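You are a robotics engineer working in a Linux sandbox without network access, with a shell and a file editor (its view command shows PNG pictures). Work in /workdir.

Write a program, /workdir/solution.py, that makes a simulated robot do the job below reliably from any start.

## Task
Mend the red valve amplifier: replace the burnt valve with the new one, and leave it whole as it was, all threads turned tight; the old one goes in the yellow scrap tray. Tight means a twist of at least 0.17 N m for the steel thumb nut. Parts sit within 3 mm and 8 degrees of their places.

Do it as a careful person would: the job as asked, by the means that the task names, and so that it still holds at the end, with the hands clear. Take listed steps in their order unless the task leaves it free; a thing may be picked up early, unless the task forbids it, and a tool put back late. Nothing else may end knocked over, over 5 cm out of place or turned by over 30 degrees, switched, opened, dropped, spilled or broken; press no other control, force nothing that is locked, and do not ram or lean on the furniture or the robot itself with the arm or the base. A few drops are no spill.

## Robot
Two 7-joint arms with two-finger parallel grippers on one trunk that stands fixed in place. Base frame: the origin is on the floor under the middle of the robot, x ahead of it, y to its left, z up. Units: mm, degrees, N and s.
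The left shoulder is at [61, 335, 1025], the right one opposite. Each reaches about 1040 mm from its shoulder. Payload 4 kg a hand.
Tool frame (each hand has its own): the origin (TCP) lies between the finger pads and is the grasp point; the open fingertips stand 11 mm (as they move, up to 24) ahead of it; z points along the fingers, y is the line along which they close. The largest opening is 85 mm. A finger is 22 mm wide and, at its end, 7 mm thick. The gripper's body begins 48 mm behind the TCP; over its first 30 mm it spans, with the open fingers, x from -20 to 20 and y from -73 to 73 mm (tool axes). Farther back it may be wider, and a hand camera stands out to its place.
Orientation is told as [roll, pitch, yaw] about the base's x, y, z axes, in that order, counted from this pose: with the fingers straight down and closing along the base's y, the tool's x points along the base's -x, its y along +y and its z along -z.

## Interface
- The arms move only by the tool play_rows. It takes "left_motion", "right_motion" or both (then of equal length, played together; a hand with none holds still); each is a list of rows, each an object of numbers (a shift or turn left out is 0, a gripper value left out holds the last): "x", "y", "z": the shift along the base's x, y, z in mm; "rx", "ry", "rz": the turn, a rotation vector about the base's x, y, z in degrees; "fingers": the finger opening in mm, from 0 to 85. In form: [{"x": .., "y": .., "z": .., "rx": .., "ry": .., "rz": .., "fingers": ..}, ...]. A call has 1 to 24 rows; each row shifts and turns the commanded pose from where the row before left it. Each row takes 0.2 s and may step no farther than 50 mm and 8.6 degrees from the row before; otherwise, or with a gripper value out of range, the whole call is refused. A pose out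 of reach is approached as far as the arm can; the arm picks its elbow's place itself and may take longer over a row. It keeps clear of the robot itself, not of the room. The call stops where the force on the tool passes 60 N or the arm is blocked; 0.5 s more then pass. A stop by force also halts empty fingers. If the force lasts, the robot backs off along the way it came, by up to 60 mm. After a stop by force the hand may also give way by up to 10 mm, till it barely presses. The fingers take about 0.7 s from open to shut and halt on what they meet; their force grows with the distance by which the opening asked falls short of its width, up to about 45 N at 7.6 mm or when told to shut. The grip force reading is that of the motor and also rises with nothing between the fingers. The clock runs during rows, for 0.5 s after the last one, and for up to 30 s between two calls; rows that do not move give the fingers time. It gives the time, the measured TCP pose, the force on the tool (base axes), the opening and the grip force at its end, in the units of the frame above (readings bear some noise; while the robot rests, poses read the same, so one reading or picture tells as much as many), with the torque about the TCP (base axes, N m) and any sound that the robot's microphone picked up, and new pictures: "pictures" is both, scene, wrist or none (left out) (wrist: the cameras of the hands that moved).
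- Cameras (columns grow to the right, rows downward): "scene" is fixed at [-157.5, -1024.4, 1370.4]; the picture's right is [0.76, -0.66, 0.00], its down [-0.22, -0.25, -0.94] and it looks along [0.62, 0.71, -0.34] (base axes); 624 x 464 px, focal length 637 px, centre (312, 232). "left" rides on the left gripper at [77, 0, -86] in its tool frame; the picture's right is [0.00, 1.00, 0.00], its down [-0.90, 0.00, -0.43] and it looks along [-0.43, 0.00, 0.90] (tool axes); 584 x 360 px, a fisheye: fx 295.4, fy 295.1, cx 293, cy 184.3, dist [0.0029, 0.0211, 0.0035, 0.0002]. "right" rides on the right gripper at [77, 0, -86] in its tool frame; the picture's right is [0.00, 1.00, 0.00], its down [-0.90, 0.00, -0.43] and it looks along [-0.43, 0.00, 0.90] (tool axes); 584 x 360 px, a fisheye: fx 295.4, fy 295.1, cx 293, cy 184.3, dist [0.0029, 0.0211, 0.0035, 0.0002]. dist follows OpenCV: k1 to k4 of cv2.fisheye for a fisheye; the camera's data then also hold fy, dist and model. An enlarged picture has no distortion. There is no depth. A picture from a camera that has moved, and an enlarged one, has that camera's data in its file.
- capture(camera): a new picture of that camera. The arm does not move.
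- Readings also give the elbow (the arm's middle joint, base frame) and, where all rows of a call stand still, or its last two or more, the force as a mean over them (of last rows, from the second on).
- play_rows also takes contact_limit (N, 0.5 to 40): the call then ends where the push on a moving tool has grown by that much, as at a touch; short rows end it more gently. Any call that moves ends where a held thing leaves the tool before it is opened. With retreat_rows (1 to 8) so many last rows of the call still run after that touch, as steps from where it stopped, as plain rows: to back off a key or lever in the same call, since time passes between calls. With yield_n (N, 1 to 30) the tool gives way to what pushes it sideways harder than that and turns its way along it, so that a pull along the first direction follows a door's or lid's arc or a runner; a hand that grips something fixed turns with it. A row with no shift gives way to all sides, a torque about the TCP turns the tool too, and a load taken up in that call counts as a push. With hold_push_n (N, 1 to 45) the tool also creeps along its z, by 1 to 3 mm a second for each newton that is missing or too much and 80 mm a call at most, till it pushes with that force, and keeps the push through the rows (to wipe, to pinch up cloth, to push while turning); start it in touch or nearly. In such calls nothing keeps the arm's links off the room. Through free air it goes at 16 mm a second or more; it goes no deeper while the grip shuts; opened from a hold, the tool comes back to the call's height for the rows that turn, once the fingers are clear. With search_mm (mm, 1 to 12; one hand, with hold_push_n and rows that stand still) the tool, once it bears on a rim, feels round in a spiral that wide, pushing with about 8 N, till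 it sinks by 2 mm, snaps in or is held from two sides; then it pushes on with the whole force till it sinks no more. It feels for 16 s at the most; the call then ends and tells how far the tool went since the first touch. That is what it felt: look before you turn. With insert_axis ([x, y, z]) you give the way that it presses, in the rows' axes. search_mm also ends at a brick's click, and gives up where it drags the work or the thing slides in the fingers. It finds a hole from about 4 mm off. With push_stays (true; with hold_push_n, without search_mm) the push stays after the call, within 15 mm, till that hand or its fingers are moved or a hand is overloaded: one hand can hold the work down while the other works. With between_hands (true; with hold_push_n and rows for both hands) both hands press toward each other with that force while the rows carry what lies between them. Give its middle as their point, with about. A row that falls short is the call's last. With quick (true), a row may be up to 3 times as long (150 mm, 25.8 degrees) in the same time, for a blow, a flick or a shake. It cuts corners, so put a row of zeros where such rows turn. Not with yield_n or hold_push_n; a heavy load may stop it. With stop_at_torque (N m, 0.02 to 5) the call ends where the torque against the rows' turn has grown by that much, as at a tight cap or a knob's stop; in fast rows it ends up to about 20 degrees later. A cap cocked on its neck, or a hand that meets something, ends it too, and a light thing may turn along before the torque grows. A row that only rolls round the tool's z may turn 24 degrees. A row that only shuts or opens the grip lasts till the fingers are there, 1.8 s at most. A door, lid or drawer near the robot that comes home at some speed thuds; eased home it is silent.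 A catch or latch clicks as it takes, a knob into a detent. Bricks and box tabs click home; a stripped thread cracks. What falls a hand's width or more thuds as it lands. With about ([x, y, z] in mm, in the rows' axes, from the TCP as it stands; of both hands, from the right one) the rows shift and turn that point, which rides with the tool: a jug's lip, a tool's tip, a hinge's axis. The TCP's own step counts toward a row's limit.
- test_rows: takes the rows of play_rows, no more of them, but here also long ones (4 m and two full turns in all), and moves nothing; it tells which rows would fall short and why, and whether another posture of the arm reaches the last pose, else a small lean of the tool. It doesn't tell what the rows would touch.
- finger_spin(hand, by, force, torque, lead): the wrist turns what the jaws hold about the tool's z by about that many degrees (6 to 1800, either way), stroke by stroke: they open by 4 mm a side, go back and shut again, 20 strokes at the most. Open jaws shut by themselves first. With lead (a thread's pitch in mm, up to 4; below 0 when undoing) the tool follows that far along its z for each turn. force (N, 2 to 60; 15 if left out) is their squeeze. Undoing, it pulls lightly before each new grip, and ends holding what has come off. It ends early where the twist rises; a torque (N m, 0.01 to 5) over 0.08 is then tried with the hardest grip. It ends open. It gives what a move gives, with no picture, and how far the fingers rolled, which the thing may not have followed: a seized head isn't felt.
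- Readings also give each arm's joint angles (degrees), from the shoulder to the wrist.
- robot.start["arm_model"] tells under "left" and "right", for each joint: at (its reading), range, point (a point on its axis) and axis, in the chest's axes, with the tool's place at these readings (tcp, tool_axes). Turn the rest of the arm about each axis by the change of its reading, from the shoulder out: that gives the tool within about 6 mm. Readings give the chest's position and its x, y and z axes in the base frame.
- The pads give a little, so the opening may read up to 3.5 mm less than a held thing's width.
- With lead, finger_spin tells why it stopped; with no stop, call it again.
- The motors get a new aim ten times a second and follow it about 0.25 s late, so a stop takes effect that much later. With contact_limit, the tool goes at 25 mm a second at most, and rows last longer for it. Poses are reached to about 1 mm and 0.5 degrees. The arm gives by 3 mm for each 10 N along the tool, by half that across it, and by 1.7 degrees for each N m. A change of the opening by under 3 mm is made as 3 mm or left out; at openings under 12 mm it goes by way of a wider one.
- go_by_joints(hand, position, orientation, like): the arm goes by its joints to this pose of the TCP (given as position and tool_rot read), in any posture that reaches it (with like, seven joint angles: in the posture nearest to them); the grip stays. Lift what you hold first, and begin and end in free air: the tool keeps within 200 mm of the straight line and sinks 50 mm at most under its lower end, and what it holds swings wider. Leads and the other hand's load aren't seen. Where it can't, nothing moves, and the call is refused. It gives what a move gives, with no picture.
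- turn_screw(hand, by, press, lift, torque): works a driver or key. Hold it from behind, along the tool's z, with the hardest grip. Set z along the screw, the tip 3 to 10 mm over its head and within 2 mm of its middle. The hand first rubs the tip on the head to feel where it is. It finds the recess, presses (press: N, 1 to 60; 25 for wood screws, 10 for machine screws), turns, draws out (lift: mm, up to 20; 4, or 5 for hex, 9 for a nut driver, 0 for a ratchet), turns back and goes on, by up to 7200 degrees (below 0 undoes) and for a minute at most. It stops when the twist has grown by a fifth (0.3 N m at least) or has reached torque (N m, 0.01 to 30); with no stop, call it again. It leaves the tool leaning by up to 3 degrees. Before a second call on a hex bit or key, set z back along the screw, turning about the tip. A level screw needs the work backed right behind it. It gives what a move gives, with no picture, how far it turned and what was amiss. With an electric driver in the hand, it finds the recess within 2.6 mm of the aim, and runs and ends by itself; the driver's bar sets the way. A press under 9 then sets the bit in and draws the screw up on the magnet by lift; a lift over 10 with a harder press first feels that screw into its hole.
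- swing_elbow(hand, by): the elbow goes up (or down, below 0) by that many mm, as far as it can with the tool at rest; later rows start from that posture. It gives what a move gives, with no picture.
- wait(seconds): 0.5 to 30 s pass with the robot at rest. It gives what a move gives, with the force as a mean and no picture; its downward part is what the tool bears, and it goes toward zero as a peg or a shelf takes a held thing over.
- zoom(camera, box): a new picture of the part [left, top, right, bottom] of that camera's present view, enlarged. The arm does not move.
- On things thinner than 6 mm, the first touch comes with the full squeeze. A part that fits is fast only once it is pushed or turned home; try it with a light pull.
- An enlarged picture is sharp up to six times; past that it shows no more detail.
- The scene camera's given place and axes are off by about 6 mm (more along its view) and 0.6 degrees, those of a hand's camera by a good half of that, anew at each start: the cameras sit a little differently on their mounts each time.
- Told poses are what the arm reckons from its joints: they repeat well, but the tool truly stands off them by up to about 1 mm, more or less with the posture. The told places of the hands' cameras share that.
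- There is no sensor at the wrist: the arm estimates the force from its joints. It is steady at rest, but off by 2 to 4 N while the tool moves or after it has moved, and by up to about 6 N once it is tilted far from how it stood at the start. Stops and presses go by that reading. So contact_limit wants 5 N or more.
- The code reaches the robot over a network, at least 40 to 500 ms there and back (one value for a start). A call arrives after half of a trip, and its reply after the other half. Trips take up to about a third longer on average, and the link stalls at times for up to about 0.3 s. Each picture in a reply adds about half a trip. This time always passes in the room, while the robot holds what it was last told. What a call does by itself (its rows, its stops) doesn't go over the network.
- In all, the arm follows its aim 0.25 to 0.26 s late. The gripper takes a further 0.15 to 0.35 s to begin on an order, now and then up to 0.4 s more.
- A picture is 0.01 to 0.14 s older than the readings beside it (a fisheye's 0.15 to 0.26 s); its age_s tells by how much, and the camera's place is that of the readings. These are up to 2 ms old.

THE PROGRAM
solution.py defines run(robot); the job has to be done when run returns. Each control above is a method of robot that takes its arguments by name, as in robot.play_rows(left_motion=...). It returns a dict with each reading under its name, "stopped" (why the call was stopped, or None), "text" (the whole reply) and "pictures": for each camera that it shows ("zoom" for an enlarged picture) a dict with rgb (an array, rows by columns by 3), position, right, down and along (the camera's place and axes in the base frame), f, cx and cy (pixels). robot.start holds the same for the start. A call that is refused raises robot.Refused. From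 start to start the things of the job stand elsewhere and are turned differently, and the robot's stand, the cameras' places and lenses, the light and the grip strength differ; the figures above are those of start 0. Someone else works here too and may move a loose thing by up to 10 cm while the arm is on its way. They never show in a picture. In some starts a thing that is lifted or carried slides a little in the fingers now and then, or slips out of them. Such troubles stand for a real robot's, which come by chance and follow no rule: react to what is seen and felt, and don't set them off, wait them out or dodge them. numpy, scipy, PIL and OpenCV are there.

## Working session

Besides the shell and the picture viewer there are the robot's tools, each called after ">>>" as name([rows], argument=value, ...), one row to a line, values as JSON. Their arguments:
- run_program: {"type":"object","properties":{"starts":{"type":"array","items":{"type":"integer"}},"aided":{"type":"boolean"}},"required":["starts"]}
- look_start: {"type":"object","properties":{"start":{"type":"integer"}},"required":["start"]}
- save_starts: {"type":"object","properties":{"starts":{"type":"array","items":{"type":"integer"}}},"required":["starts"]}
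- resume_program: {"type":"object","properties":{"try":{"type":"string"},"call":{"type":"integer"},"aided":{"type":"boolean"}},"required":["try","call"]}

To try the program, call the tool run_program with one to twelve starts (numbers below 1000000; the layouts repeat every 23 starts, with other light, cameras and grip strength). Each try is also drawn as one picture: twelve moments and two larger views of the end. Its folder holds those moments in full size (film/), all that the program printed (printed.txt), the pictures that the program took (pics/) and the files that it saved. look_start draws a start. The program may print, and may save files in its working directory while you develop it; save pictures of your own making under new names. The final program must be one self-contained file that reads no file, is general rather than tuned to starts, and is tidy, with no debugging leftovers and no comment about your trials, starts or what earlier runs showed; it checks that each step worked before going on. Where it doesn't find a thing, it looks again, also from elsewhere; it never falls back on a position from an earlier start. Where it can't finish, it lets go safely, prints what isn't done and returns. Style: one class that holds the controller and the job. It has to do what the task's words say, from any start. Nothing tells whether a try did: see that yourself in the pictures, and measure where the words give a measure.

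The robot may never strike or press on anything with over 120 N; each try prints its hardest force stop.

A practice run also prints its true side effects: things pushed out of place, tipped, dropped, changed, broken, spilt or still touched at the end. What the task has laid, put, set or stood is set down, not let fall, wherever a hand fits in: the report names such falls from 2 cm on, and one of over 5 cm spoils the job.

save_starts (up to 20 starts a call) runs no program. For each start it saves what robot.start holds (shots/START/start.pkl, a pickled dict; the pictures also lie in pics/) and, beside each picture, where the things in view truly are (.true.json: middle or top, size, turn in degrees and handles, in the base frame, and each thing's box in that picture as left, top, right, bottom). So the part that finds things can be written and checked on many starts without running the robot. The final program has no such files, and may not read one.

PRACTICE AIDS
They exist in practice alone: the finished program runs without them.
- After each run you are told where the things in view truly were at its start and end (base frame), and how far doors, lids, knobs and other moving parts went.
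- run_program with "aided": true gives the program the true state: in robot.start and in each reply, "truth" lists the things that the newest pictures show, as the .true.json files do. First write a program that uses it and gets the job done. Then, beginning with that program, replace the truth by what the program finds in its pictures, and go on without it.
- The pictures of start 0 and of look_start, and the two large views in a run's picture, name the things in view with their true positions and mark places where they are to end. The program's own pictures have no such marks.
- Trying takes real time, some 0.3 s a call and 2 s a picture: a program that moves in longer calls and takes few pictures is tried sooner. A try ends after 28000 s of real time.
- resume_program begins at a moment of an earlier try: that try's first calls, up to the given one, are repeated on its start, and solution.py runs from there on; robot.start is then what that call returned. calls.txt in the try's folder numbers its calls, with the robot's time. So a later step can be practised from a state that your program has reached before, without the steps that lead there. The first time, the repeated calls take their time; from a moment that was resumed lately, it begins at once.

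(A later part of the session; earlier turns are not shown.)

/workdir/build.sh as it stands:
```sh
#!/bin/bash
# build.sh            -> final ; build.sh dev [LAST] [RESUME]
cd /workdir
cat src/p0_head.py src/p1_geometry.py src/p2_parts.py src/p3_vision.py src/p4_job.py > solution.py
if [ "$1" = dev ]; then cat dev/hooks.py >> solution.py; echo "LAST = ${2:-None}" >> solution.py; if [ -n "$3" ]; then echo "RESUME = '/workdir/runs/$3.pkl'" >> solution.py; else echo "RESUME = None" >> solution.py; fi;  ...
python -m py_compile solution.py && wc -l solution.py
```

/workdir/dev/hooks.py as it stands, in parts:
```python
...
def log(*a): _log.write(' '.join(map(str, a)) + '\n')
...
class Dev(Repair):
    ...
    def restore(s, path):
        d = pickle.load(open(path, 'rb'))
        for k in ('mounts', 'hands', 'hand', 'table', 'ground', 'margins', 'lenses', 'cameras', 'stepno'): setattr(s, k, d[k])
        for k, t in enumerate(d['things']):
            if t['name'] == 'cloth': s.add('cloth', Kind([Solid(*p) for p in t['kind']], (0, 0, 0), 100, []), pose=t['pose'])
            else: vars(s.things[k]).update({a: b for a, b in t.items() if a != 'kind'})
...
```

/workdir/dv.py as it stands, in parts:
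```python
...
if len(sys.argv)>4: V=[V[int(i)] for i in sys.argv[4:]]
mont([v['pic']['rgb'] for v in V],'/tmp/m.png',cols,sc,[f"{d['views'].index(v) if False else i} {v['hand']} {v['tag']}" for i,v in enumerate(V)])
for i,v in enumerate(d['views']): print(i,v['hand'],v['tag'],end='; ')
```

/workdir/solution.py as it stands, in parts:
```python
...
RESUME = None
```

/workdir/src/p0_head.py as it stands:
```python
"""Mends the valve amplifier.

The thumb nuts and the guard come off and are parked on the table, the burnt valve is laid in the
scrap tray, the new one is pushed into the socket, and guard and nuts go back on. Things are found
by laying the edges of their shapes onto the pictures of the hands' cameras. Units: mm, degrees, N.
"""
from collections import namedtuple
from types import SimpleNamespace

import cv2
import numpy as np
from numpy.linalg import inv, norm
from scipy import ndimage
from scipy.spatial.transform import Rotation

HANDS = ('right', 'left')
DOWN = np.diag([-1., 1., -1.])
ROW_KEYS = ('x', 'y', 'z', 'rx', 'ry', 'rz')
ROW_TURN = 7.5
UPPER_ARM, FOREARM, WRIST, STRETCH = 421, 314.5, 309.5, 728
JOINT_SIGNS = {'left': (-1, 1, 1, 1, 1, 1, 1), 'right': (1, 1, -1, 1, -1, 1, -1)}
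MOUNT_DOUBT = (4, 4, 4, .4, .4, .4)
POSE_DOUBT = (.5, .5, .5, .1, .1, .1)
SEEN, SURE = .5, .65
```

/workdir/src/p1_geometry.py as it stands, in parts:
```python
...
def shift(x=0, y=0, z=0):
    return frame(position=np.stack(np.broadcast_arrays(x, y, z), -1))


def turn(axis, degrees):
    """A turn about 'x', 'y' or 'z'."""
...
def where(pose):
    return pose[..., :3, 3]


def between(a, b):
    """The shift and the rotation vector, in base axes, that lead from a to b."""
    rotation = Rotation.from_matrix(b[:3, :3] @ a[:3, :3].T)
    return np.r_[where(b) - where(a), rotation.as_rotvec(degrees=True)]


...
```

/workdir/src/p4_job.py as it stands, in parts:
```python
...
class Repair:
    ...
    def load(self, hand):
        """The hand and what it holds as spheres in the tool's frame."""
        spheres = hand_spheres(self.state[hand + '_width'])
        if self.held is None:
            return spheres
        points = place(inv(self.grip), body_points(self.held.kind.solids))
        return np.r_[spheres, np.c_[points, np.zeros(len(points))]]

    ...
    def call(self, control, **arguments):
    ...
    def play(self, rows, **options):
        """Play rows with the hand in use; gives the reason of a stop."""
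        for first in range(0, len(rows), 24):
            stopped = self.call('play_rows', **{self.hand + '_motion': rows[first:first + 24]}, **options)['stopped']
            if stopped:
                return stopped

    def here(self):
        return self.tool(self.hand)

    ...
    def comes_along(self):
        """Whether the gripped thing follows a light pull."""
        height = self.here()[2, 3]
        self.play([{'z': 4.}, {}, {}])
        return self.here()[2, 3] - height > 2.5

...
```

View /workdir/runs/018_start0/film.png

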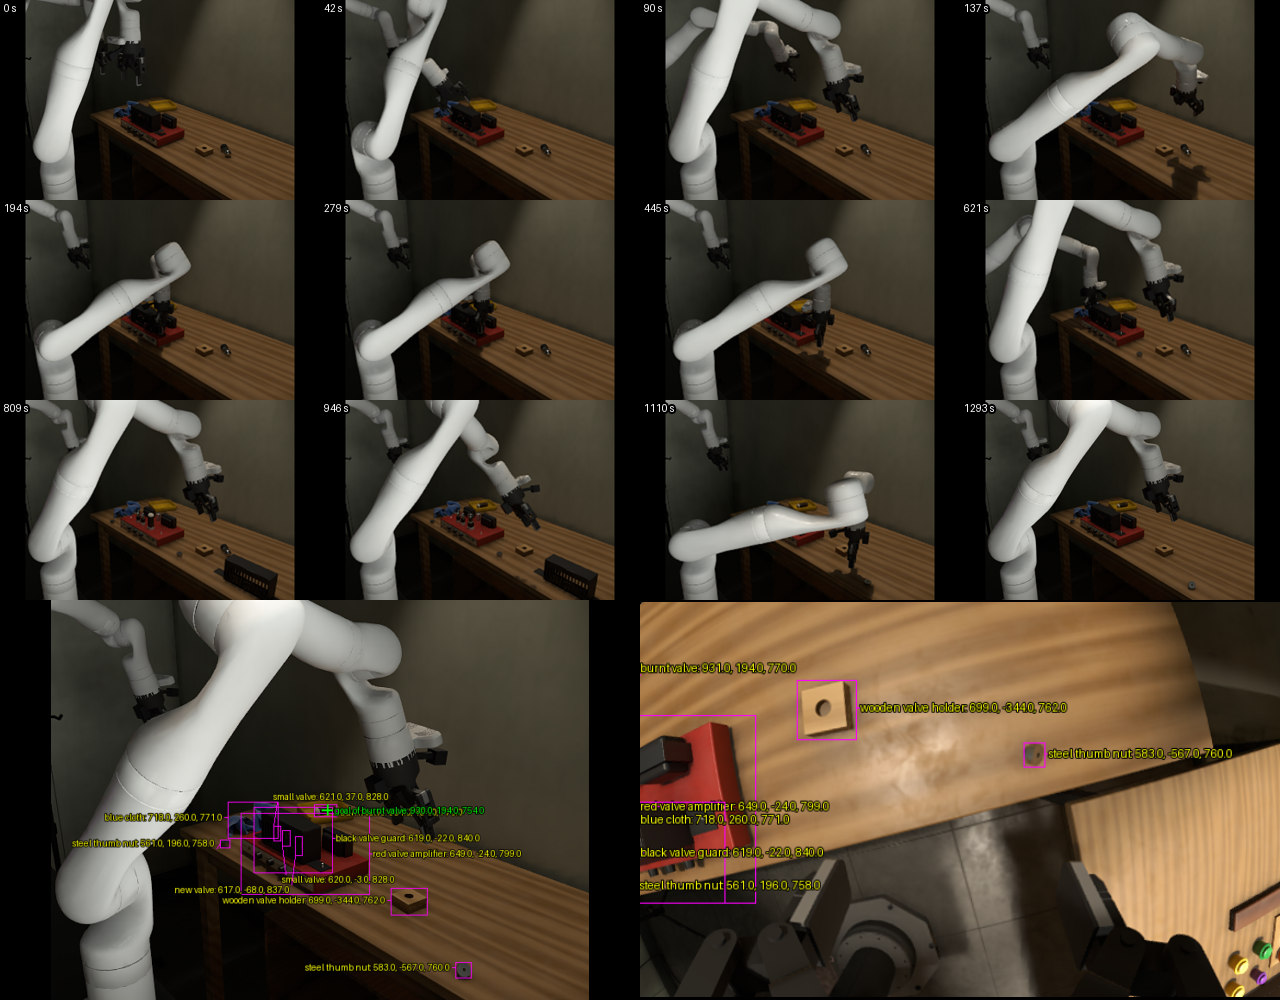

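```bash
cd /workdir && cut -c1-200 runs/018_start3/log.txt | grep -v "force on the tool changed" | head -120
```

```text
== survey [] t 0.0 cpu 0 wall 0
    jump [-52.5, 20.3, -48.7, 97.8, 23.3, 50.0, -18.7]
    jump [-52.5, 21.3, -49.5, 97.1, 24.4, 50.4, -19.8]
  spot amplifier r130 left views [0, 1] True [0.13, 0.71, 0.1, 0.1, 0.1] at [629.5  31.  799.5] err [2.5 0.  0.5] yaw -105.1/-105.0 tilt 0.0/0 cpu 3.0
  spot amplifier r25 left views [2, 3] True [0.71] at [629.6  31.5 799.6] err [2.6 0.5 0.6] yaw -105.1/-105.0 tilt 0.0/0 cpu 0.2
  calibrate left [ 3.   1.8  2.3 -0.  -0.2 -0.2] at [598.8  37.9 840.2] err [-0.2 -0.1  0.2] yaw -105.0/-105.0 tilt 0.0/0
  calibrate right [ 1.7 -0.7 -6.9  0.  -0.4 -0.1] at [597.8  38.1 839.5] err [-1.2  0.1 -0.5] yaw -105.0/-105.0 tilt 0.0/0
  spot scrap tray r130 left views [14, 15] True [0.73, 0.52, 0.25, 0.21, 0.13] at [867.5 200.3 766.2] err [-3.5  1.3  1.2] yaw 95.5/-85.0 tilt 0.0/0 cpu 0.6
  spot scrap tray r25 left views [16, 17] True [0.79] at [871.4 200.  766.4] err [0.4 1.  1.4] yaw 95.4/-85.0 tilt 0.0/0 cpu 0.1
  spot valve holder r130 right views [18, 19] True [0.98, 0.33, 0.25, 0.29, 0.29] at [ 620.4 -283.8  762.3] err [-1.6 -0.8  0.3] yaw 5.3/-85.0 tilt 0.0/0 cpu 0.6
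  spot new valve r130 right views [18, 19] False [0.06, 0.24, 0.25, 0.18, 0.24, 0.27] None cpu 0.7
  spot valve holder r130 right views [20, 21] True [0.98] at [ 620.5 -283.8  762.4] err [-1.5 -0.8  0.4] yaw 5.3/-85.0 tilt 0.0/0 cpu 0.1
  spot new valve r130 right views [20, 21] False [0.08, 0.25, 0.22, 0.24, 0.25, 0.27] None cpu 0.9
  spot valve holder r130 right views [22, 23] False [0.0, 0.22, 0.13, 0.23, 0.15, 0.18] at [ 620.5 -283.8  762.4] err [-1.5 -0.8  0.4] yaw 5.3/-85.0 tilt 0.0/0 cpu 0.4
  spot new valve r130 right views [22, 23] False [0.0, 0.28, 0.31, 0.28, 0.25, 0.28] None cpu 0.6
  spot valve holder r130 right views [24, 25] True [0.96] at [ 622.3 -283.6  762.4] err [ 0.3 -0.6  0.4] yaw 5.3/-85.0 tilt 0.0/0 cpu 0.1
  spot new valve r130 right views [24, 25] True [0.1, 0.75, 0.41, 0.11, 0.17, 0.14] at [ 713.1 -328.7  765.3] err [ 0.1 -0.7 -0.7] yaw 67.2/-173.0 tilt 90.0/91 cpu 0.8
  spot valve holder r90 right views [26, 27] True [0.98] at [ 622.7 -283.9  762.1] err [ 0.7 -0.9  0.1] yaw 5.3/-85.0 tilt 0.0/0 cpu 0.1
  spot new valve r25 right views [26, 27] True [0.29, 0.82] at [ 713.3 -328.8  765.6] err [ 0.3 -0.8 -0.4] yaw 67.2/-173.0 tilt 90.0/91 cpu 0.1
== remove_nut ['right thumb nut'] t 143.1 cpu 11 wall 142
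  spot amplifier r25 right views [28, 29] True [0.9] at [627.1  29.9 798.8] err [ 0.1 -1.1 -0.2] yaw -105.2/-105.0 tilt 0.0/0 cpu 0.2
  lift right thumb nut right strokes 69 width 23.2 force 42.3 joints [171. -76.  92.  80.  76.  90.  35.]
  inspect right thumb nut view 30 change [-1.2 -0.  -0.5  0.   1.2 -0. ] 
     was at [ 571.5 -416.3  807.8] err [ 0.5  0.7 -0.2] yaw -89.7/159.0 tilt 0.1/1 
     now at [ 571.4 -417.7  808.3] err [ 0.4 -0.7  0.3] yaw -89.7/159.0 tilt 1.1/1
  lowered right thumb nut 0.6 at [ 572.2 -416.1  758.2] err [ 0.2 -1.1  0.2] yaw -90.1/159.0 tilt 0.0/1 joints [132. -81.  92.  92.  82.  88.  45.]
== remove_nut ['left thumb nut'] t 550.2 cpu 12 wall 753
  spot amplifier r25 left views [31, 32] True [0.87] at [626.1  29.  798.8] err [-0.9 -1.  -0.2] yaw -105.1/-105.0 tilt 0.0/0 cpu 0.2
  lift left thumb nut left strokes 57 width 24.8 force 41.6 joints [ 35.  54.  39.  70. -34.  67.  79.]
  inspect left thumb nut view 33 change [-4.6  0.  -3.2 -0.   1.4  0. ] 
     was at [502.3 248.8 807.8] err [ 4.3 -7.2 -2.2] yaw 119.9/-98.0 tilt 0.2/0 
     now at [499.9 252.9 811. ] err [ 1.9 -3.1  1. ] yaw 119.9/-98.0 tilt 1.4/0
  lowered left thumb nut 2.0 at [502.4 248.5 759.6] err [ 1.4 -2.5  1.6] yaw 119.8/-98.0 tilt 0.1/2 joints [ 36.  46.  39. 104. -38.  44.  83.]
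== park ['guard'] t 870.2 cpu 13 wall 1237
  spot amplifier r25 left views [34, 35] True [0.73] at [625.8  28.6 798.7] err [-1.2 -1.4 -0.3] yaw -104.8/-105.0 tilt 0.0/0 cpu 0.2
  grasp guard right lean 30 camera top h 64 cpu 0.1
  lift guard right strokes 0 width 55.9 force 41.5 joints [167. -80.  86.  85.  78.  65.   3.]
  inspect guard view 36 change [-2.7 -0.  -0.6  0.  -1.8 -0.1] 
     was at [ 676.5 -557.2  892.8] err [-0.5 -1.2 -0.2] yaw -134.8/-135.0 tilt 0.2/0 
     now at [ 675.6 -558.1  891.9] err [-1.4 -2.1 -1.1] yaw -134.8/-135.0 tilt 2.0/0
  lowered guard -1.3 at [ 676.5 -556.1  792.3] err [-0.5 -1.1 -1.7] yaw -134.9/-135.0 tilt 0.1/0 joints [116. -91.  78.  70.  75.  76.  40.]
== scrap_valve [] t 923.9 cpu 14 wall 1300
  spot scrap tray r25 left views [37, 38] True [0.78] at [871.4 200.  766.5] err [0.4 1.  1.5] yaw 95.5/-85.0 tilt 0.0/0 cpu 0.1
  spot amplifier r25 left views [39, 40] True [0.75] at [626.1  30.9 798.5] err [-0.9  0.9 -0.5] yaw -104.7/-105.0 tilt 0.0/0 cpu 0.1
  grasp burnt valve left lean 60 camera below h 45 cpu 0.1
  lift burnt valve left strokes 0 width 29.9 force 41.8 joints [ 93.  69.  61. 100.  16.  16.  84.]
    heard pop 959.2
  inspect burnt valve view 41 change [-0.8  0.1  1.8 -0.  -1.6  0. ] 
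     was at [872.3 200.  830.6] err [ 0.3 -0.   0.6] yaw -29.8/45.0 tilt 90.2/90 
     now at [872.4 199.8 829.7] err [ 0.4 -0.2 -0.3] yaw 133.2/45.0 tilt 88.6/90
  lowered burnt valve -2.2 at [873.  200.2 768.7] err [-0.   0.2 -1.3] yaw 34.3/46.0 tilt 90.1/92 joints [  1.  70.   3.  43. -34.  48.  63.]
== fit_valve [] t 981.0 cpu 15 wall 1362
    jump [17.1, 23.4, -47.4, 97.7, 57.0, 58.8, -56.0]
  spot amplifier r25 right views [42, 43] True [0.95] at [626.1  31.8 798.5] err [-0.9  1.8 -0.5] yaw -105.2/-105.0 tilt 0.0/0 cpu 0.1
  spot valve holder r90 right views [44, 45] True [0.97] at [ 622.1 -283.4  761.8] err [ 0.1 -0.4 -0.2] yaw 5.3/-85.0 tilt 0.0/0 cpu 0.1
  spot new valve r25 right views [44, 45] True [0.22, 0.82] at [ 712.3 -328.   765.4] err [-0.7  0.  -0.6] yaw 67.3/-173.0 tilt 90.0/91 cpu 0.1
  grasp new valve right lean 75 camera below h 45 cpu 0.0
  grasp new valve right lean 75 camera below h 45 cpu 0.0
  lift new valve right strokes 0 width 29.7 force 41.8 joints [  -0.   72.  -27.   38.   38.   84. -131.]
  inspect new valve view 46 change [ 0.4 -0.  -0.9  0.   1.2 -0. ] 
     was at [585.5  -5.1 895. ] err [-0.5 -0.1  0. ] yaw -15.0/-11.0 tilt 0.2/2 
     now at [585.2  -5.  894.8] err [-0.8 -0.  -0.2] yaw -15.0/-11.0 tilt 1.1/2
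  lowered new valve 9.3 at [586.7  -6.3 845.8] err [-0.3 -0.3  0.8] yaw -15.4/-12.0 tilt 0.0/1 joints [ 48.  64. -20. 101. 107.  88.  22.]
!! the new valve did not go home
  inspect new valve view 47 change [ 0.2 -0.1 -0.4  0.   0.  -0. ] 
     was at [586.9  -5.5 896.4] err [-0.1  0.5  0.4] yaw -15.5/-11.0 tilt 0.2/1 
     now at [586.5  -5.4 896.3] err [-0.5  0.6  0.3] yaw -15.5/-11.0 tilt 0.3/1
  lowered new valve 6.6 at [586.2  -6.1 843.1] err [-0.8 -0.1  0.1] yaw -15.1/-11.0 tilt 0.2/0 joints [ 50.  63. -17. 101. 106.  86.  21.]
!! the new valve did not go home
  inspect new valve view 48 change [-0.3  0.  -0.2 -0.   0.9  0. ] 
     was at [ 709.7 -240.5  825.1] err [-1.3 -0.5 -0.9] yaw -113.4/-42.0 tilt 89.9/92 
     now at [ 709.5 -240.6  824.6] err [-1.5 -0.6 -1.4] yaw 24.0/-42.0 tilt 90.8/92
  lowered new valve -0.0 at [ 712.1 -241.5  765.1] err [-0.9 -0.5 -0.9] yaw -155.8/-52.0 tilt 89.9/91 joints [-14.  61. -40.  73.  41.  47.  -1.]
  spot amplifier r25 right views [49, 50] True [0.95] at [625.7  31.9 798.6] err [-1.3  0.9 -0.4] yaw -105.1/-105.0 tilt 0.0/0 cpu 0.1
  spot valve holder r90 right views [51, 52] True [0.97] at [ 621.6 -282.5  761.6] err [-0.4  0.5 -0.4] yaw 5.3/-85.0 tilt 0.0/0 cpu 0.1
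  spot new valve r25 right views [51, 52] True [0.17, 0.78] at [ 713.1 -245.1  764.9] err [-1.9 -0.1 -0.1] yaw -156.5/114.0 tilt 89.9/91 cpu 0.0
  grasp new valve right lean 75 camera below h 52 cpu 0.0
  grasp new valve right lean 75 camera below h 52 cpu 0.0
  lift new valve right strokes 0 width 28.8 force 41.8 joints [-19.  61. -46.  78.  49.  46.  -7.]
  inspect new valve view 53 change [ 1.  -0.1 -0.6  0.   1.1 -0.1] 
     was at [585.8  -5.  896.7] err [-0.2 -0.   0.7] yaw -15.0/-30.0 tilt 0.2/1 
     now at [585.7  -5.1 895.9] err [-0.3 -0.1 -0.1] yaw -15.0/-30.0 tilt 0.9/1
  lowered new valve 6.2 at [586.2  -6.1 842.8] err [-0.8 -0.1 -0.2] yaw -14.9/-30.0 tilt 0.3/1 joints [ 48.  63. -20. 102. 107.  87.  22.]
!! the new valve did not go home
  inspect new valve view 54 change [-0.1 -0.   0.5  0.  -0.5 -0. ] 
     was at [585.9  -4.5 897. ] err [-1.1  0.5 -0. ] yaw -15.1/-30.0 tilt 0.2/0 
     now at [586.1  -4.5 896.9] err [-0.9  0.5 -0.1] yaw -15.1/-30.0 tilt 0.6/0
  lowered new valve 6.2 at [586.2  -6.2 842.8] err [-0.8 -0.2 -0.2] yaw -15.4/-30.0 tilt 0.2/0 joints [ 50.  62. -18. 101. 106.  86.  22.]
!! the new valve did not go home
  inspect new valve view 55 change [-1.1 -0.1  1.3  0.  -0.5 -0.1] 
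     was at [ 747.4 -274.7  825. ] err [-0.6  0.3 -0. ] yaw -72.2/-177.0 tilt 89.8/89 
     now at [ 747.3 -275.4  823.8] err [-0.7 -0.4 -1.2] yaw -84.5/-177.0 tilt 89.3/89
  lowered new valve -0.7 at [ 747.4 -276.2  764. ] err [-0.6 -1.2 -1. ] yaw 75.4/178.0 tilt 90.6/91 joints [-16.  75. -49.  40.  33.  75.  80.]
  spot amplifier r25 right views [56, 57] True [0.9] at [625.2  32.1 798.8] err [-1.8  1.1 -0.2] yaw -105.1/-105.0 tilt 0.0/0 cpu 0.1
  spot valve holder r90 right views [58, 59] False [0.0, 0.25, 0.09, 0.12, 0.18, 0.19] at [ 621.6 -282.5  761.6] err [-0.4  0.5 -0.4] yaw 5.3/-85.0 tilt 0.0/0 cpu 0.3
  spot new valve r25 right views [58, 59] True [0.0, 0.82] at [ 747.2 -275.6  764.3] err [-1.8 -0.6 -0.7] yaw 75.4/175.0 tilt 90.6/91 cpu 0.1
  grasp new valve right lean 60 camera below h 45 cpu 0.0
  grasp new valve right lean 60 camera below h 45 cpu 0.0
  lift new valve right strokes 0 width 28.8 force 42.1 joints [-21.  78. -45.  37.  14.  74.  92.]
  inspect new valve view 60 change [ 0.8 -0.1 -2.   0.   1.6 -0. ] 
     was at [585.5  -5.1 896.7] err [ 0.5 -0.1 -0.3] yaw -30.0/-46.0 tilt 0.3/1 
     now at [584.6  -4.7 897. ] err [-0.4  0.3  0. ] yaw -30.0/-46.0 tilt 1.9/1
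  lowered new valve 6.3 at [584.9  -5.6 843.1] err [-1.1  0.4  0.1] yaw -30.2/-46.0 tilt 0.1/1 joints [57. 57. -4. 86. 75. 70. 40.]
!! the new valve did not go home
  inspect new valve view 61 change [-0.1 -0.   0.3 -0.  -0.1  0. ] 
     was at [585.3  -4.5 896.1] err [-0.7  0.5  0.1] yaw -30.0/-46.0 tilt 0.1/1 
     now at [585.4  -4.6 896.1] err [-0.6  0.4  0.1] yaw -30.0/-46.0 tilt 0.3/1
  lowered new valve 6.0 at [585.2  -5.7 842.8] err [-0.8  0.3 -0.2] yaw -30.2/-46.0 tilt 0.2/1 joints [58. 57. -3. 86. 74. 69. 40.]
!! the new valve did not go home
== finish [] t 1346.3 cpu 18 wall 1852
  inspect new valve view 62 change [-1.  -0.   0.4 -0.   0.2  0. ] 
     was at [ 746.7 -242.8  820.8] err [-1.3  0.2 -0.2] yaw 118.0/-177.0 tilt 90.0/89 
     now at [ 746.7 -243.4  819.9] err [-1.3 -0.4 -1.1] yaw 95.3/-177.0 tilt 90.3/89
  lowered new valve -0.1 at [ 747.1 -240.6  765. ] err [-0.9 -0.6 -1. ] yaw -173.3/-177.0 tilt 90.0/89 joints [-16.  76. -41.  39.  12.  72.  89.]
!! Not done: fit the new valve; put the guard back; screw the right thumb nut tight; screw the left thumb nut tight
end 1370.4 wall 1879
```

```bash
cd /workdir && sed -n '88,125p' runs/018_start0/calls.txt | cut -c1-220; nproc
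```

```text
88 142.0 s test_rows
89 144.9 s play_rows
90 145.1 s zoom
91 145.7 s test_rows
92 149.9 s play_rows
93 150.1 s zoom
94 150.5 s test_rows
95 153.9 s play_rows
96 154.1 s zoom
97 154.7 s test_rows
98 158.8 s play_rows
99 160.6 s play_rows
100 162.1 s play_rows
101 165.0 s play_rows
102 168.8 s play_rows
103 172.9 s play_rows
104 177.3 s play_rows
105 178.6 s play_rows
106 183.5 s play_rows
107 188.1 s play_rows
108 192.8 s play_rows
109 194.2 s play_rows
110 198.7 s play_rows
111 203.3 s play_rows
112 208.1 s play_rows
113 209.4 s play_rows
114 214.2 s play_rows
115 219.0 s play_rows
116 223.7 s play_rows
117 225.0 s play_rows
118 229.6 s play_rows
119 233.9 s play_rows
120 238.3 s play_rows
121 239.6 s play_rows
122 244.2 s play_rows
123 249.1 s play_rows
124 253.1 s play_rows
125 254.4 s play_rows
2
```

```bash
cd /workdir && grep -n -A4 "lowered new valve [69]" runs/018_start3/log.txt | cut -c1-220 | head -20; grep -n "" runs/018_start3/calls.txt | awk '$2>1020 && $2<1075' | cut -c1-60 | tr '\n' ';'; cat dev/base.py | head -60
```

```text
71:  lowered new valve 9.3 at [586.7  -6.3 845.8] err [-0.3 -0.3  0.8] yaw -15.4/-12.0 tilt 0.0/1 joints [ 48.  64. -20. 101. 107.  88.  22.]
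72-!! the new valve did not go home
73-  inspect new valve view 47 change [ 0.2 -0.1 -0.4  0.   0.  -0. ] 
74-     was at [586.9  -5.5 896.4] err [-0.1  0.5  0.4] yaw -15.5/-11.0 tilt 0.2/1 
75-     now at [586.5  -5.4 896.3] err [-0.5  0.6  0.3] yaw -15.5/-11.0 tilt 0.3/1
--
79:  lowered new valve 6.6 at [586.2  -6.1 843.1] err [-0.8 -0.1  0.1] yaw -15.1/-11.0 tilt 0.2/0 joints [ 50.  63. -17. 101. 106.  86.  21.]
80-!! the new valve did not go home
81-  inspect new valve view 48 change [-0.3  0.  -0.2 -0.   0.9  0. ] 
82-     was at [ 709.7 -240.5  825.1] err [-1.3 -0.5 -0.9] yaw -113.4/-42.0 tilt 89.9/92 
83-     now at [ 709.5 -240.6  824.6] err [-1.5 -0.6 -1.4] yaw 24.0/-42.0 tilt 90.8/92
--
99:  lowered new valve 6.2 at [586.2  -6.1 842.8] err [-0.8 -0.1 -0.2] yaw -14.9/-30.0 tilt 0.3/1 joints [ 48.  63. -20. 102. 107.  87.  22.]
100-!! the new valve did not go home
101-  inspect new valve view 54 change [-0.1 -0.   0.5  0.  -0.5 -0. ] 
102-     was at [585.9  -4.5 897. ] err [-1.1  0.5 -0. ] yaw -15.1/-30.0 tilt 0.2/0 
103-     now at [586.1  -4.5 896.9] err [-0.9  0.5 -0.1] yaw -15.1/-30.0 tilt 0.6/0
--
107:  lowered new valve 6.2 at [586.2  -6.2 842.8] err [-0.8 -0.2 -0.2] yaw -15.4/-30.0 tilt 0.2/0 joints [ 50.  62. -18. 101. 106.  86.  22.]
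108-!! the new valve did not go home
401:401 1020.8 s play_rows;402:402 1022.9 s play_rows;403:403 1024.3 s play_rows;404:404 1024.5 s test_rows;405:405 1024.6 s test_rows;406:406 1030.1 s play_rows;407:407 1034.5 s play_rows;408:408 1034.7 s zoom;409:409 1035.9 s play_rows;410:410 1037.0 s play_rows;411:411 1038.0 s play_rows;412:412 1040.5 s play_rows;413:413 1041.5 s play_rows;414:414 1042.6 s play_rows;415:415 1043.6 s play_rows;416:416 1045.7 s play_rows;417:417 1047.2 s play_rows;418:418 1064.4 s play_rows;419:419 1065.9 s play_rows;420:420 1066.0 s test_rows;421:421 1068.1 s play_rows;422:422 1068.2 s zoom;423:423 1070.8 s play_rows;424:424 1071.9 s play_rows;425:425 1074.2 s play_rows;import numpy as np, cv2, pickle, os, sys, time
from scipy.spatial.transform import Rotation as Rot
R0=np.diag([-1.,1.,-1.])
def ori(roll=0,pitch=0,yaw=0): return Rot.from_euler('xyz',[roll,pitch,yaw],degrees=True).as_matrix()@R0
def rpy(R): return Rot.from_matrix(R@R0).as_euler('xyz',degrees=True)
class Dev:
    def __init__(s,robot):
        s.r=robot; s.last=robot.start; s.n=0; s.truth={}
        s.note(robot.start)
    def note(s,rep):
        for k,v in rep.items():
            if k!='pictures': s.last[k]=v
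        if rep.get('truth'):
            tr=rep['truth']
            s.truth=tr
        return rep
    def pose(s,h): return np.array(s.last[h+'_position'],float), ori(*s.last[h+'_tool_rot'])
    def rows(s,h,p,R=None,step=45,ang=8):
        p0,Rc=s.pose(h)
        d=np.array(p,float)-p0
        rv=np.zeros(3) if R is None else Rot.from_matrix(R@Rc.T).as_rotvec(degrees=True)
        n=max(1,int(np.ceil(max(np.linalg.norm(d)/step,np.linalg.norm(rv)/ang))))
        return [dict(zip(('x','y','z','rx','ry','rz'),map(float,np.r_[d,rv]/n))) for _ in range(n)]
    def move(s,h,p,R=None,fingers=None,step=45,ang=8,**kw):
        rows=s.rows(h,p,R,step,ang)
        if fingers is not None: rows[0]['fingers']=fingers
        while rows:
            rep=s.note(s.r.play_rows(**{h+'_motion':rows[:24]},**kw)); rows=rows[24:]
            if rep['stopped']: print('STOP',rep['stopped']); break
        s.show(h,'move')
        return rep
    def play(s,h,rows,**kw):
        rep=s.note(s.r.play_rows(**{h+'_motion':rows},**kw)); s.show(h,'play '+str(rep['stopped'])); return rep
    def show(s,h,t=''):
        L=s.last
        print(t,h,'t',L['time_s'],L[h+'_position'],L[h+'_tool_rot'],'F',L[h+'_contact_force'],'T',L[h+'_ft_torque'],'w',L[h+'_width'],L[h+'_grasp_force'],'j7',L[h+'_joint angles'][6])
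    def keep(s,pic,name):
        pickle.dump(dict(pic=pic,state={k:v for k,v in s.last.items() if k not in('pictures','arm_model')}),open(f'{name}.pkl','wb'))
    def cap(s,cam,name):
        rep=s.note(s.r.capture(camera=cam)); s.keep(rep['pictures'][cam],name); return rep['pictures'][cam]
    def zoom(s,cam,box,name):
        rep=s.note(s.r.zoom(camera=cam,box=[int(b) for b in box])); s.keep(rep['pictures']['zoom'],name); return rep['pictures']['zoom']
    def proj(s,pic,P):
        d=np.array(P,float)-pic['position']
        x,y,z=d@pic['right'],d@pic['down'],d@pic['along']
        if pic.get('model')=='fisheye':
            r=np.hypot(x,y); th=np.arctan2(r,z); k=pic['dist']
            td=th*(1+k[0]*th**2+k[1]*th**4+k[2]*th**6+k[3]*th**8)
            return pic['cx']+pic['f']*td*x/r, pic['cy']+pic['fy']*td*y/r
        return pic['cx']+pic['f']*x/z, pic['cy']+pic['f']*y/z
    def zoomat(s,cam,pic,P,half,name):
        u,v=s.proj(pic,P)
        return s.zoom(cam,[u-half,v-half*.62,u+half,v+half*.62],name)
def brief(rep):
    skip=('text','truth','arm_model','pictures','chest position','chest axes')
    return {k:v for k,v in rep.items() if k not in skip and not k.startswith(('left_','right_'))}
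def thing(rep,name):
    return [t for t in rep['truth'] if name in t['name']]
class Dev2(Dev):
    def __init__(s,robot):
```

```bash
cd /workdir && cat > sv.py <<'E'
"""sv.py RUN cols scale gamma idx... : montage of saved views -> /tmp/m.png"""
import sys,pickle,cv2,numpy as np
run,cols,scale,gamma=sys.argv[1],int(sys.argv[2]),float(sys.argv[3]),float(sys.argv[4])
ims=[]
for i in sys.argv[5:]:
    r=run
    if ':' in i: r,i=i.split(':')
    d=pickle.load(open(f'/workdir/runs/{r}/v/{i}.pkl','rb'))
    im=cv2.imdecode(d['pic']['rgb'],1)[...,::-1]
    im=(255*(im/255.)**gamma).astype(np.uint8)
    c=np.zeros((584,584,3),np.uint8); c[:im.shape[0],:im.shape[1]]=im[:584,:584]
    c=cv2.resize(c,None,fx=scale,fy=scale,interpolation=cv2.INTER_AREA)
    cv2.putText(c,str(i),(4,16),0,.55,(0,255,255),1); ims.append(c)
while len(ims)%cols: ims.append(0*ims[0])
cv2.imwrite('/tmp/m.png',np.vstack([np.hstack(ims[i:i+cols]) for i in range(0,len(ims),cols)]))
E
python sv.py 018_start0 3 .75 .7 77 79 80 83 84 58
```

```text
(no output)
```

View /tmp/m.png

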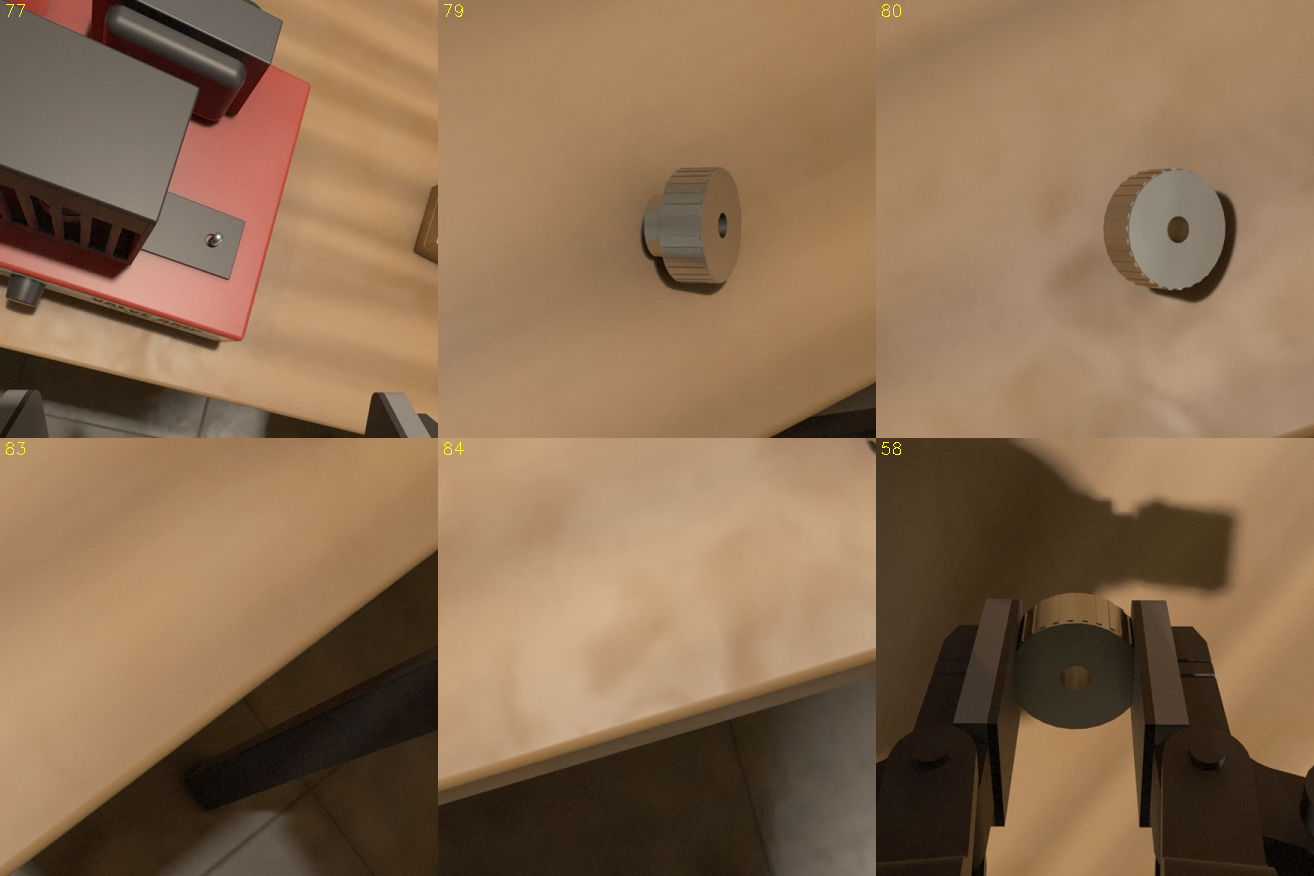

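```bash
cd /workdir && cat > dev/extra.py <<'E'
def run(robot):
    d = pickle.load(open(RESUME, 'rb')); robot.start.setdefault('pictures', {}).update(d['lenses'])
    if 'arm_model' not in robot.start: robot.start['arm_model'] = {h: {'point': [0, d['shoulders'][h] - robot.start['chest position']]} for h in HANDS}
    j = Dev(robot); j.t0 = time.time(); j.restore(RESUME); j.hand = 'right'
    grasp = j.here(); log('at', where(grasp), j.state['right_width'])
    def truth():
        r = j.call('zoom', camera='right', box=[250, 150, 330, 230])
        t = min([t for t in r['truth'] if 'nut' in t['name']], key=lambda t: norm(np.array(t['centre']) - where(grasp)))
        return t['yaw'], t['centre'], t['tilt']
    last = truth()[0]; total = 0
    for name, S, f, n, reps in [('A', 62, 0, 4, 3), ('B', 70, 0, 3, 4), ('C', 76, 0, 4, 3), ('D', 62, 21, 3, 3), ('E', 70, 21, 3, 3), ('F', 70, 0, 3, 24)]:
        for k in range(reps):
            h = min(total / 360 * .8, 5)
            begin = shift(z=h) @ grasp @ turn('z', S / 2)
            e = between(j.here(), begin)
            t0 = j.state['time_s']; w0 = time.time()
            rows = [{'fingers': 32.}] + [dict(zip(ROW_KEYS, map(float, e / 3 if abs(e[5]) < 71 else e / 4)))] * (3 if abs(e[5]) < 71 else 4) + [{'fingers': float(f)}] + [{'rz': S / n}] * n
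            try: j.play(rows)
            except robot.Refused as ex:
                log('refused', ex); rows = [{'fingers': 32.}] + [{'rz': e[5] / 4}] * 4 + [dict(zip(ROW_KEYS[:5], map(float, e)))] + [{'fingers': float(f)}] + [{'rz': S / n}] * n; j.play(rows)
            dt = j.state['time_s'] - t0; dw = time.time() - w0
            y, c, tl = truth(); dy = (y - last) % 360; last = y; total += dy
            log(name, S, f, 'turned', dy, 'total', total, c, tl, 'w', j.state['right_width'], j.state['right_grasp_force'], 'F', j.state['right_contact_force'], 'z', round(j.here()[2, 3], 1), f'dt {dt:.1f} wall {dw:.1f}')
            if total > 2000: log('   pull', j.comes_along(), j.state['right_contact_force'], truth())
E
./build.sh dev None 018_start0/state1
```

```text
1272 solution.py
```

>>> resume_program(try="018_start0", call=101, aided=true)

```text
start 0: the program ran to its end; ended at 362 s after 85 calls; force stops 0; side effects: amp nut1 is still touched; picture: runs/019_start0/film.png
truly, at the start (base frame, mm): red valve amplifier middle [650.0, -24.0, 799.0], turned -92.0 degrees; black valve guard middle [620.0, -23.0, 840.0], turned -92.0 degrees; small valve middle [622.0, 37.0, 828.0], turned -92.0 degrees; small valve middle [621.0, -3.0, 828.0], turned -92.0 degrees; new valve middle [769.0, -408.0, 766.0], turned -32.0 degrees; steel thumb nut middle [625.0, 103.0, 807.0], turned -92.0 degrees; steel thumb nut middle [616.0, -149.0, 807.0], turned -92.0 degrees; burnt valve middle [619.0, -69.0, 837.0], turned -92.0 degrees; yellow scrap tray top [930.0, 194.0, 754.0], turned -111.0 degrees; blue cloth middle [718.0, 260.0, 771.0], its own corners [[605.0, 240.0, 751.0], [709.0, 260.0, 751.0], [843.0, 333.0, 752.0], [680.0, 218.0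, 754.0]], 18% lying open
truly, at the end (base frame, mm): red valve amplifier middle [650.0, -24.0, 799.0], turned -92.0 degrees; black valve guard middle [621.0, -23.0, 840.0], turned -92.0 degrees; small valve middle [623.0, 37.0, 828.0], turned -92.0 degrees; small valve middle [621.0, -3.0, 828.0], turned -92.0 degrees; new valve middle [769.0, -408.0, 766.0], turned -32.0 degrees; steel thumb nut middle [625.0, 103.0, 807.0], turned -92.0 degrees; steel thumb nut middle [617.0, -149.0, 812.0], turned -171.0 degrees; burnt valve middle [619.0, -69.0, 837.0], turned -92.0 degrees; yellow scrap tray top [930.0, 194.0, 754.0], turned -111.0 degrees; wooden valve holder middle [699.0, -344.0, 762.0], turned -97.0 degrees; blue cloth middle [718.0, 260.0, 771.0], its own corners [[605.0, 240.0, 751.0], [709.0, 260.0, 751.0], [843.0, 333.0, 752.0], [680.0, 218.0, 754.0]], 18% lying open
```

```bash
cd /workdir && cat runs/019_start0/log.txt
```

```text
at [ 617.1 -150.2  826.5] 36.0
A 62 0 turned 55.0 total 55.0 [616.0, -149.0, 807.0] 0 w 23.2 44.9 F [0.6, 1.4, 0.2] z 826.6 dt 4.2 wall 6.5
A 62 0 turned 62.0 total 117.0 [616.0, -149.0, 807.0] 0 w 24.8 45.1 F [-3.2, 0.9, 0.3] z 826.6 dt 4.3 wall 7.2
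A 62 0 turned 69.0 total 186.0 [616.0, -149.0, 807.0] 0 w 23.2 45.2 F [-0.1, 2.4, 0.2] z 825.7 dt 5.3 wall 8.3
B 70 0 turned 70.0 total 256.0 [616.0, -149.0, 808.0] 0 w 24.8 44.8 F [-3.1, 1.8, 1.8] z 828.4 dt 4.4 wall 6.2
B 70 0 turned 71.0 total 327.0 [616.0, -149.0, 808.0] 0 w 23.2 44.7 F [-3.1, 3.4, 2.8] z 827.2 dt 5.0 wall 8.3
B 70 0 turned 67.0 total 394.0 [616.0, -149.0, 808.0] 0 w 24.8 45.5 F [-6.4, 6.4, 0.1] z 826.9 dt 4.9 wall 8.8
B 70 0 turned 68.0 total 462.0 [616.0, -149.0, 808.0] 0 w 23.2 45.1 F [-7.2, 2.5, 3.0] z 827.7 dt 5.0 wall 8.1
C 76 0 turned 49.0 total 511.0 [616.0, -149.0, 808.0] 0 w 23.2 44.6 F [-4.2, 3.3, -0.4] z 826.6 dt 5.0 wall 8.1
C 76 0 turned 44.0 total 555.0 [616.0, -149.0, 808.0] 0 w 23.2 45.1 F [-5.8, 4.9, -3.0] z 827.3 dt 4.9 wall 8.2
C 76 0 turned 45.0 total 600.0 [616.0, -149.0, 808.0] 0 w 23.2 45.1 F [-5.5, 4.0, -1.6] z 827.8 dt 4.9 wall 8.2
D 62 21 turned 38.0 total 638.0 [616.0, -149.0, 808.0] 0 w 23.2 16.3 F [-9.2, 3.8, -1.2] z 828.0 dt 5.0 wall 11.2
D 62 21 turned 45.0 total 683.0 [616.0, -149.0, 808.0] 0 w 23.2 16.0 F [-9.0, 2.5, 0.2] z 828.1 dt 5.1 wall 11.4
D 62 21 turned 44.0 total 727.0 [616.0, -149.0, 809.0] 0 w 23.2 15.9 F [-9.6, 4.1, -1.6] z 827.8 dt 4.9 wall 8.4
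E 70 21 turned 50.0 total 777.0 [616.0, -149.0, 809.0] 0 w 23.2 16.4 F [-8.1, 4.6, -0.5] z 828.0 dt 4.8 wall 11.5
E 70 21 turned 45.0 total 822.0 [617.0, -149.0, 809.0] 0 w 23.2 16.7 F [-12.6, 2.6, -0.9] z 828.2 dt 5.0 wall 9.5
E 70 21 turned 45.0 total 867.0 [617.0, -149.0, 809.0] 0 w 23.2 16.4 F [-8.3, 4.0, -0.8] z 828.2 dt 5.3 wall 11.1
F 70 0 turned 45.0 total 912.0 [617.0, -149.0, 809.0] 0 w 23.2 44.8 F [-7.8, 5.6, 1.2] z 828.3 dt 4.8 wall 11.6
F 70 0 turned 45.0 total 957.0 [617.0, -149.0, 809.0] 0 w 23.2 44.7 F [-10.7, 3.7, -1.3] z 828.9 dt 4.9 wall 11.6
F 70 0 turned 45.0 total 1002.0 [617.0, -149.0, 809.0] 0 w 23.2 44.7 F [-9.1, 4.7, -0.7] z 828.6 dt 4.9 wall 11.3
F 70 0 turned 45.0 total 1047.0 [617.0, -149.0, 809.0] 0 w 23.2 44.3 F [-10.6, 3.5, 0.3] z 829.0 dt 4.8 wall 10.1
F 70 0 turned 45.0 total 1092.0 [617.0, -149.0, 809.0] 0 w 22.8 44.5 F [-10.6, 3.8, 0.2] z 828.8 dt 4.9 wall 8.2
F 70 0 turned 45.0 total 1137.0 [617.0, -149.0, 809.0] 0 w 23.2 44.7 F [-9.5, 3.3, 1.4] z 828.8 dt 5.0 wall 8.1
F 70 0 turned 45.0 total 1182.0 [617.0, -149.0, 810.0] 0 w 23.2 44.6 F [-10.2, 3.5, -1.9] z 828.9 dt 5.1 wall 8.9
F 70 0 turned 45.0 total 1227.0 [617.0, -149.0, 810.0] 0 w 23.2 44.5 F [-7.8, 2.8, 0.4] z 829.2 dt 4.8 wall 7.5
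F 70 0 turned 45.0 total 1272.0 [617.0, -149.0, 810.0] 0 w 23.2 45.1 F [-5.6, 5.1, -1.7] z 829.1 dt 4.7 wall 9.1
F 70 0 turned 44.0 total 1316.0 [617.0, -149.0, 810.0] 0 w 23.2 44.5 F [-5.0, 2.3, -1.8] z 829.3 dt 4.8 wall 8.8
F 70 0 turned 46.0 total 1362.0 [617.0, -149.0, 810.0] 0 w 23.2 44.9 F [-6.7, 4.3, 1.4] z 831.1 dt 4.9 wall 9.3
F 70 0 turned 45.0 total 1407.0 [617.0, -149.0, 810.0] 0 w 22.8 44.7 F [-5.7, 3.9, 1.4] z 829.1 dt 5.0 wall 8.1
F 70 0 turned 45.0 total 1452.0 [617.0, -149.0, 810.0] 0 w 23.2 44.9 F [-4.2, 5.5, 0.6] z 829.6 dt 5.0 wall 7.1
F 70 0 turned 44.0 total 1496.0 [617.0, -149.0, 810.0] 0 w 23.2 44.6 F [-4.8, 5.9, 0.3] z 829.6 dt 4.8 wall 8.1
F 70 0 turned 46.0 total 1542.0 [617.0, -149.0, 810.0] 0 w 23.2 45.2 F [-5.8, 2.3, -0.4] z 829.6 dt 4.8 wall 8.9
F 70 0 turned 45.0 total 1587.0 [617.0, -149.0, 810.0] 0 w 23.2 44.3 F [-7.2, 4.5, 0.8] z 830.0 dt 4.8 wall 7.4
F 70 0 turned 46.0 total 1633.0 [617.0, -149.0, 811.0] 0 w 23.2 45.4 F [-3.9, 3.8, -0.7] z 829.9 dt 4.7 wall 8.7
F 70 0 turned 44.0 total 1677.0 [617.0, -149.0, 811.0] 0 w 23.2 44.7 F [-4.9, 4.2, -1.2] z 830.9 dt 4.9 wall 6.7
F 70 0 turned 64.0 total 1741.0 [617.0, -149.0, 811.0] 0 w 24.8 44.5 F [-4.4, 4.4, -0.5] z 830.4 dt 4.9 wall 6.1
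F 70 0 turned 71.0 total 1812.0 [617.0, -149.0, 811.0] 0 w 23.2 44.7 F [-0.9, 5.0, -1.3] z 829.8 dt 4.8 wall 6.2
F 70 0 turned 70.0 total 1882.0 [617.0, -149.0, 811.0] 0 w 24.8 44.9 F [1.5, 5.3, 2.6] z 830.3 dt 4.5 wall 5.8
F 70 0 turned 64.0 total 1946.0 [617.0, -149.0, 811.0] 0 w 23.2 45.4 F [0.5, 3.7, -1.6] z 831.0 dt 4.5 wall 5.2
F 70 0 turned 70.0 total 2016.0 [617.0, -149.0, 811.0] 0 w 24.8 44.7 F [4.1, 5.0, 1.1] z 830.3 dt 4.3 wall 5.1
   pull False [7.2, 5.2, -5.3] (124.0, [617.0, -149.0, 811.0], 0)
F 70 0 turned 65.0 total 2081.0 [617.0, -149.0, 812.0] 0 w 23.2 45.0 F [2.7, 2.3, -0.9] z 835.2 dt 4.9 wall 6.1
   pull False [4.9, 3.4, -7.1] (-171.0, [617.0, -149.0, 812.0], 0)
```

```bash
cd /workdir && cat > dev/pre.py <<'E'
def begin(robot, hand):
    d = pickle.load(open(RESUME, 'rb')); robot.start.setdefault('pictures', {}).update(d['lenses'])
    if 'arm_model' not in robot.start: robot.start['arm_model'] = {h: {'point': [0, d['shoulders'][h] - robot.start['chest position']]} for h in HANDS}
    j = Dev(robot); j.t0 = time.time(); j.restore(RESUME); j.hand = hand
    return j
E
cat dev/pre.py > dev/extra.py; cat >> dev/extra.py <<'E'
def run(robot):
    j = begin(robot, 'right')
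    grasp = j.here(); log('at', where(grasp), j.state['right_width'])
    def truth():
        r = j.call('zoom', camera='right', box=[250, 150, 330, 230])
        t = min([t for t in r['truth'] if 'nut' in t['name']], key=lambda t: norm(np.array(t['centre']) - where(grasp)))
        return t['yaw']
    def show(tag, pic=True):
        log(tag, between(grasp, j.here()), 'nut', truth() if pic else '', 'w', j.state['right_width'], 'F', j.state['right_contact_force'], 'T', j.state['right_ft_torque'][2], 't', j.state['time_s'])
    j.play([{'rz': -17.5}] * 2); show('back')
    for k in range(3):
        j.play([{'fingers': 0.}]); show('shut')
        j.play([{'rz': 70 / 3}] * 3); show('turn')
        j.play([{'fingers': 32.}]); show('open', False)
        j.play([{'rz': -70 / 3}] * 3); show('back')
    for k in range(5):
        j.play([{'fingers': 0.}] + [{'rz': 70 / 3}] * 3 + [{'fingers': 32.}] + [{'rz': -70 / 3}] * 3); show('whole')
    for k in range(3):
        j.play(([{'fingers': 0.}] + [{'rz': 70 / 3}] * 3 + [{'fingers': 32.}] + [{'rz': -70 / 3}] * 3) * 3); show('three')
    for k in range(2):
        j.play(([{'fingers': 0.}] + [{'rz': 70 / 3}] * 3 + [{}, {'fingers': 32.}] + [{'rz': -70 / 3}] * 3 + [{}]) * 2); show('two paused')
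E
./build.sh dev None 018_start0/state1
```

```text
1274 solution.py
```

>>> resume_program(try="018_start0", call=101, aided=true)

```text
start 0: the program ran to its end; ended at 258 s after 43 calls; force stops 0; side effects: none; picture: runs/020_start0/film.png
truly, at the start (base frame, mm): red valve amplifier middle [650.0, -24.0, 799.0], turned -92.0 degrees; black valve guard middle [620.0, -23.0, 840.0], turned -92.0 degrees; small valve middle [622.0, 37.0, 828.0], turned -92.0 degrees; small valve middle [621.0, -3.0, 828.0], turned -92.0 degrees; new valve middle [769.0, -408.0, 766.0], turned -32.0 degrees; steel thumb nut middle [625.0, 103.0, 807.0], turned -92.0 degrees; steel thumb nut middle [616.0, -149.0, 807.0], turned -92.0 degrees; burnt valve middle [619.0, -69.0, 837.0], turned -92.0 degrees; yellow scrap tray top [930.0, 194.0, 754.0], turned -111.0 degrees; blue cloth middle [718.0, 260.0, 771.0], its own corners [[605.0, 240.0, 751.0], [709.0, 260.0, 751.0], [843.0, 333.0, 752.0], [680.0, 218.0, 754.0]], 18% lying open
truly, at the end (base frame, mm): red valve amplifier middle [650.0, -24.0, 799.0], turned -92.0 degrees; black valve guard middle [620.0, -23.0, 840.0], turned -92.0 degrees; small valve middle [622.0, 37.0, 828.0], turned -92.0 degrees; small valve middle [621.0, -3.0, 828.0], turned -92.0 degrees; new valve middle [769.0, -408.0, 766.0], turned -32.0 degrees; steel thumb nut middle [625.0, 103.0, 807.0], turned -92.0 degrees; steel thumb nut middle [616.0, -149.0, 810.0], turned -99.0 degrees; burnt valve middle [619.0, -69.0, 837.0], turned -92.0 degrees; yellow scrap tray top [930.0, 194.0, 754.0], turned -111.0 degrees; wooden valve holder middle [699.0, -344.0, 762.0], turned -97.0 degrees; blue cloth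 middle [718.0, 260.0, 771.0], its own corners [[605.0, 240.0, 751.0], [709.0, 260.0, 751.0], [843.0, 333.0, 752.0], [680.0, 218.0, 754.0]], 18% lying open
```

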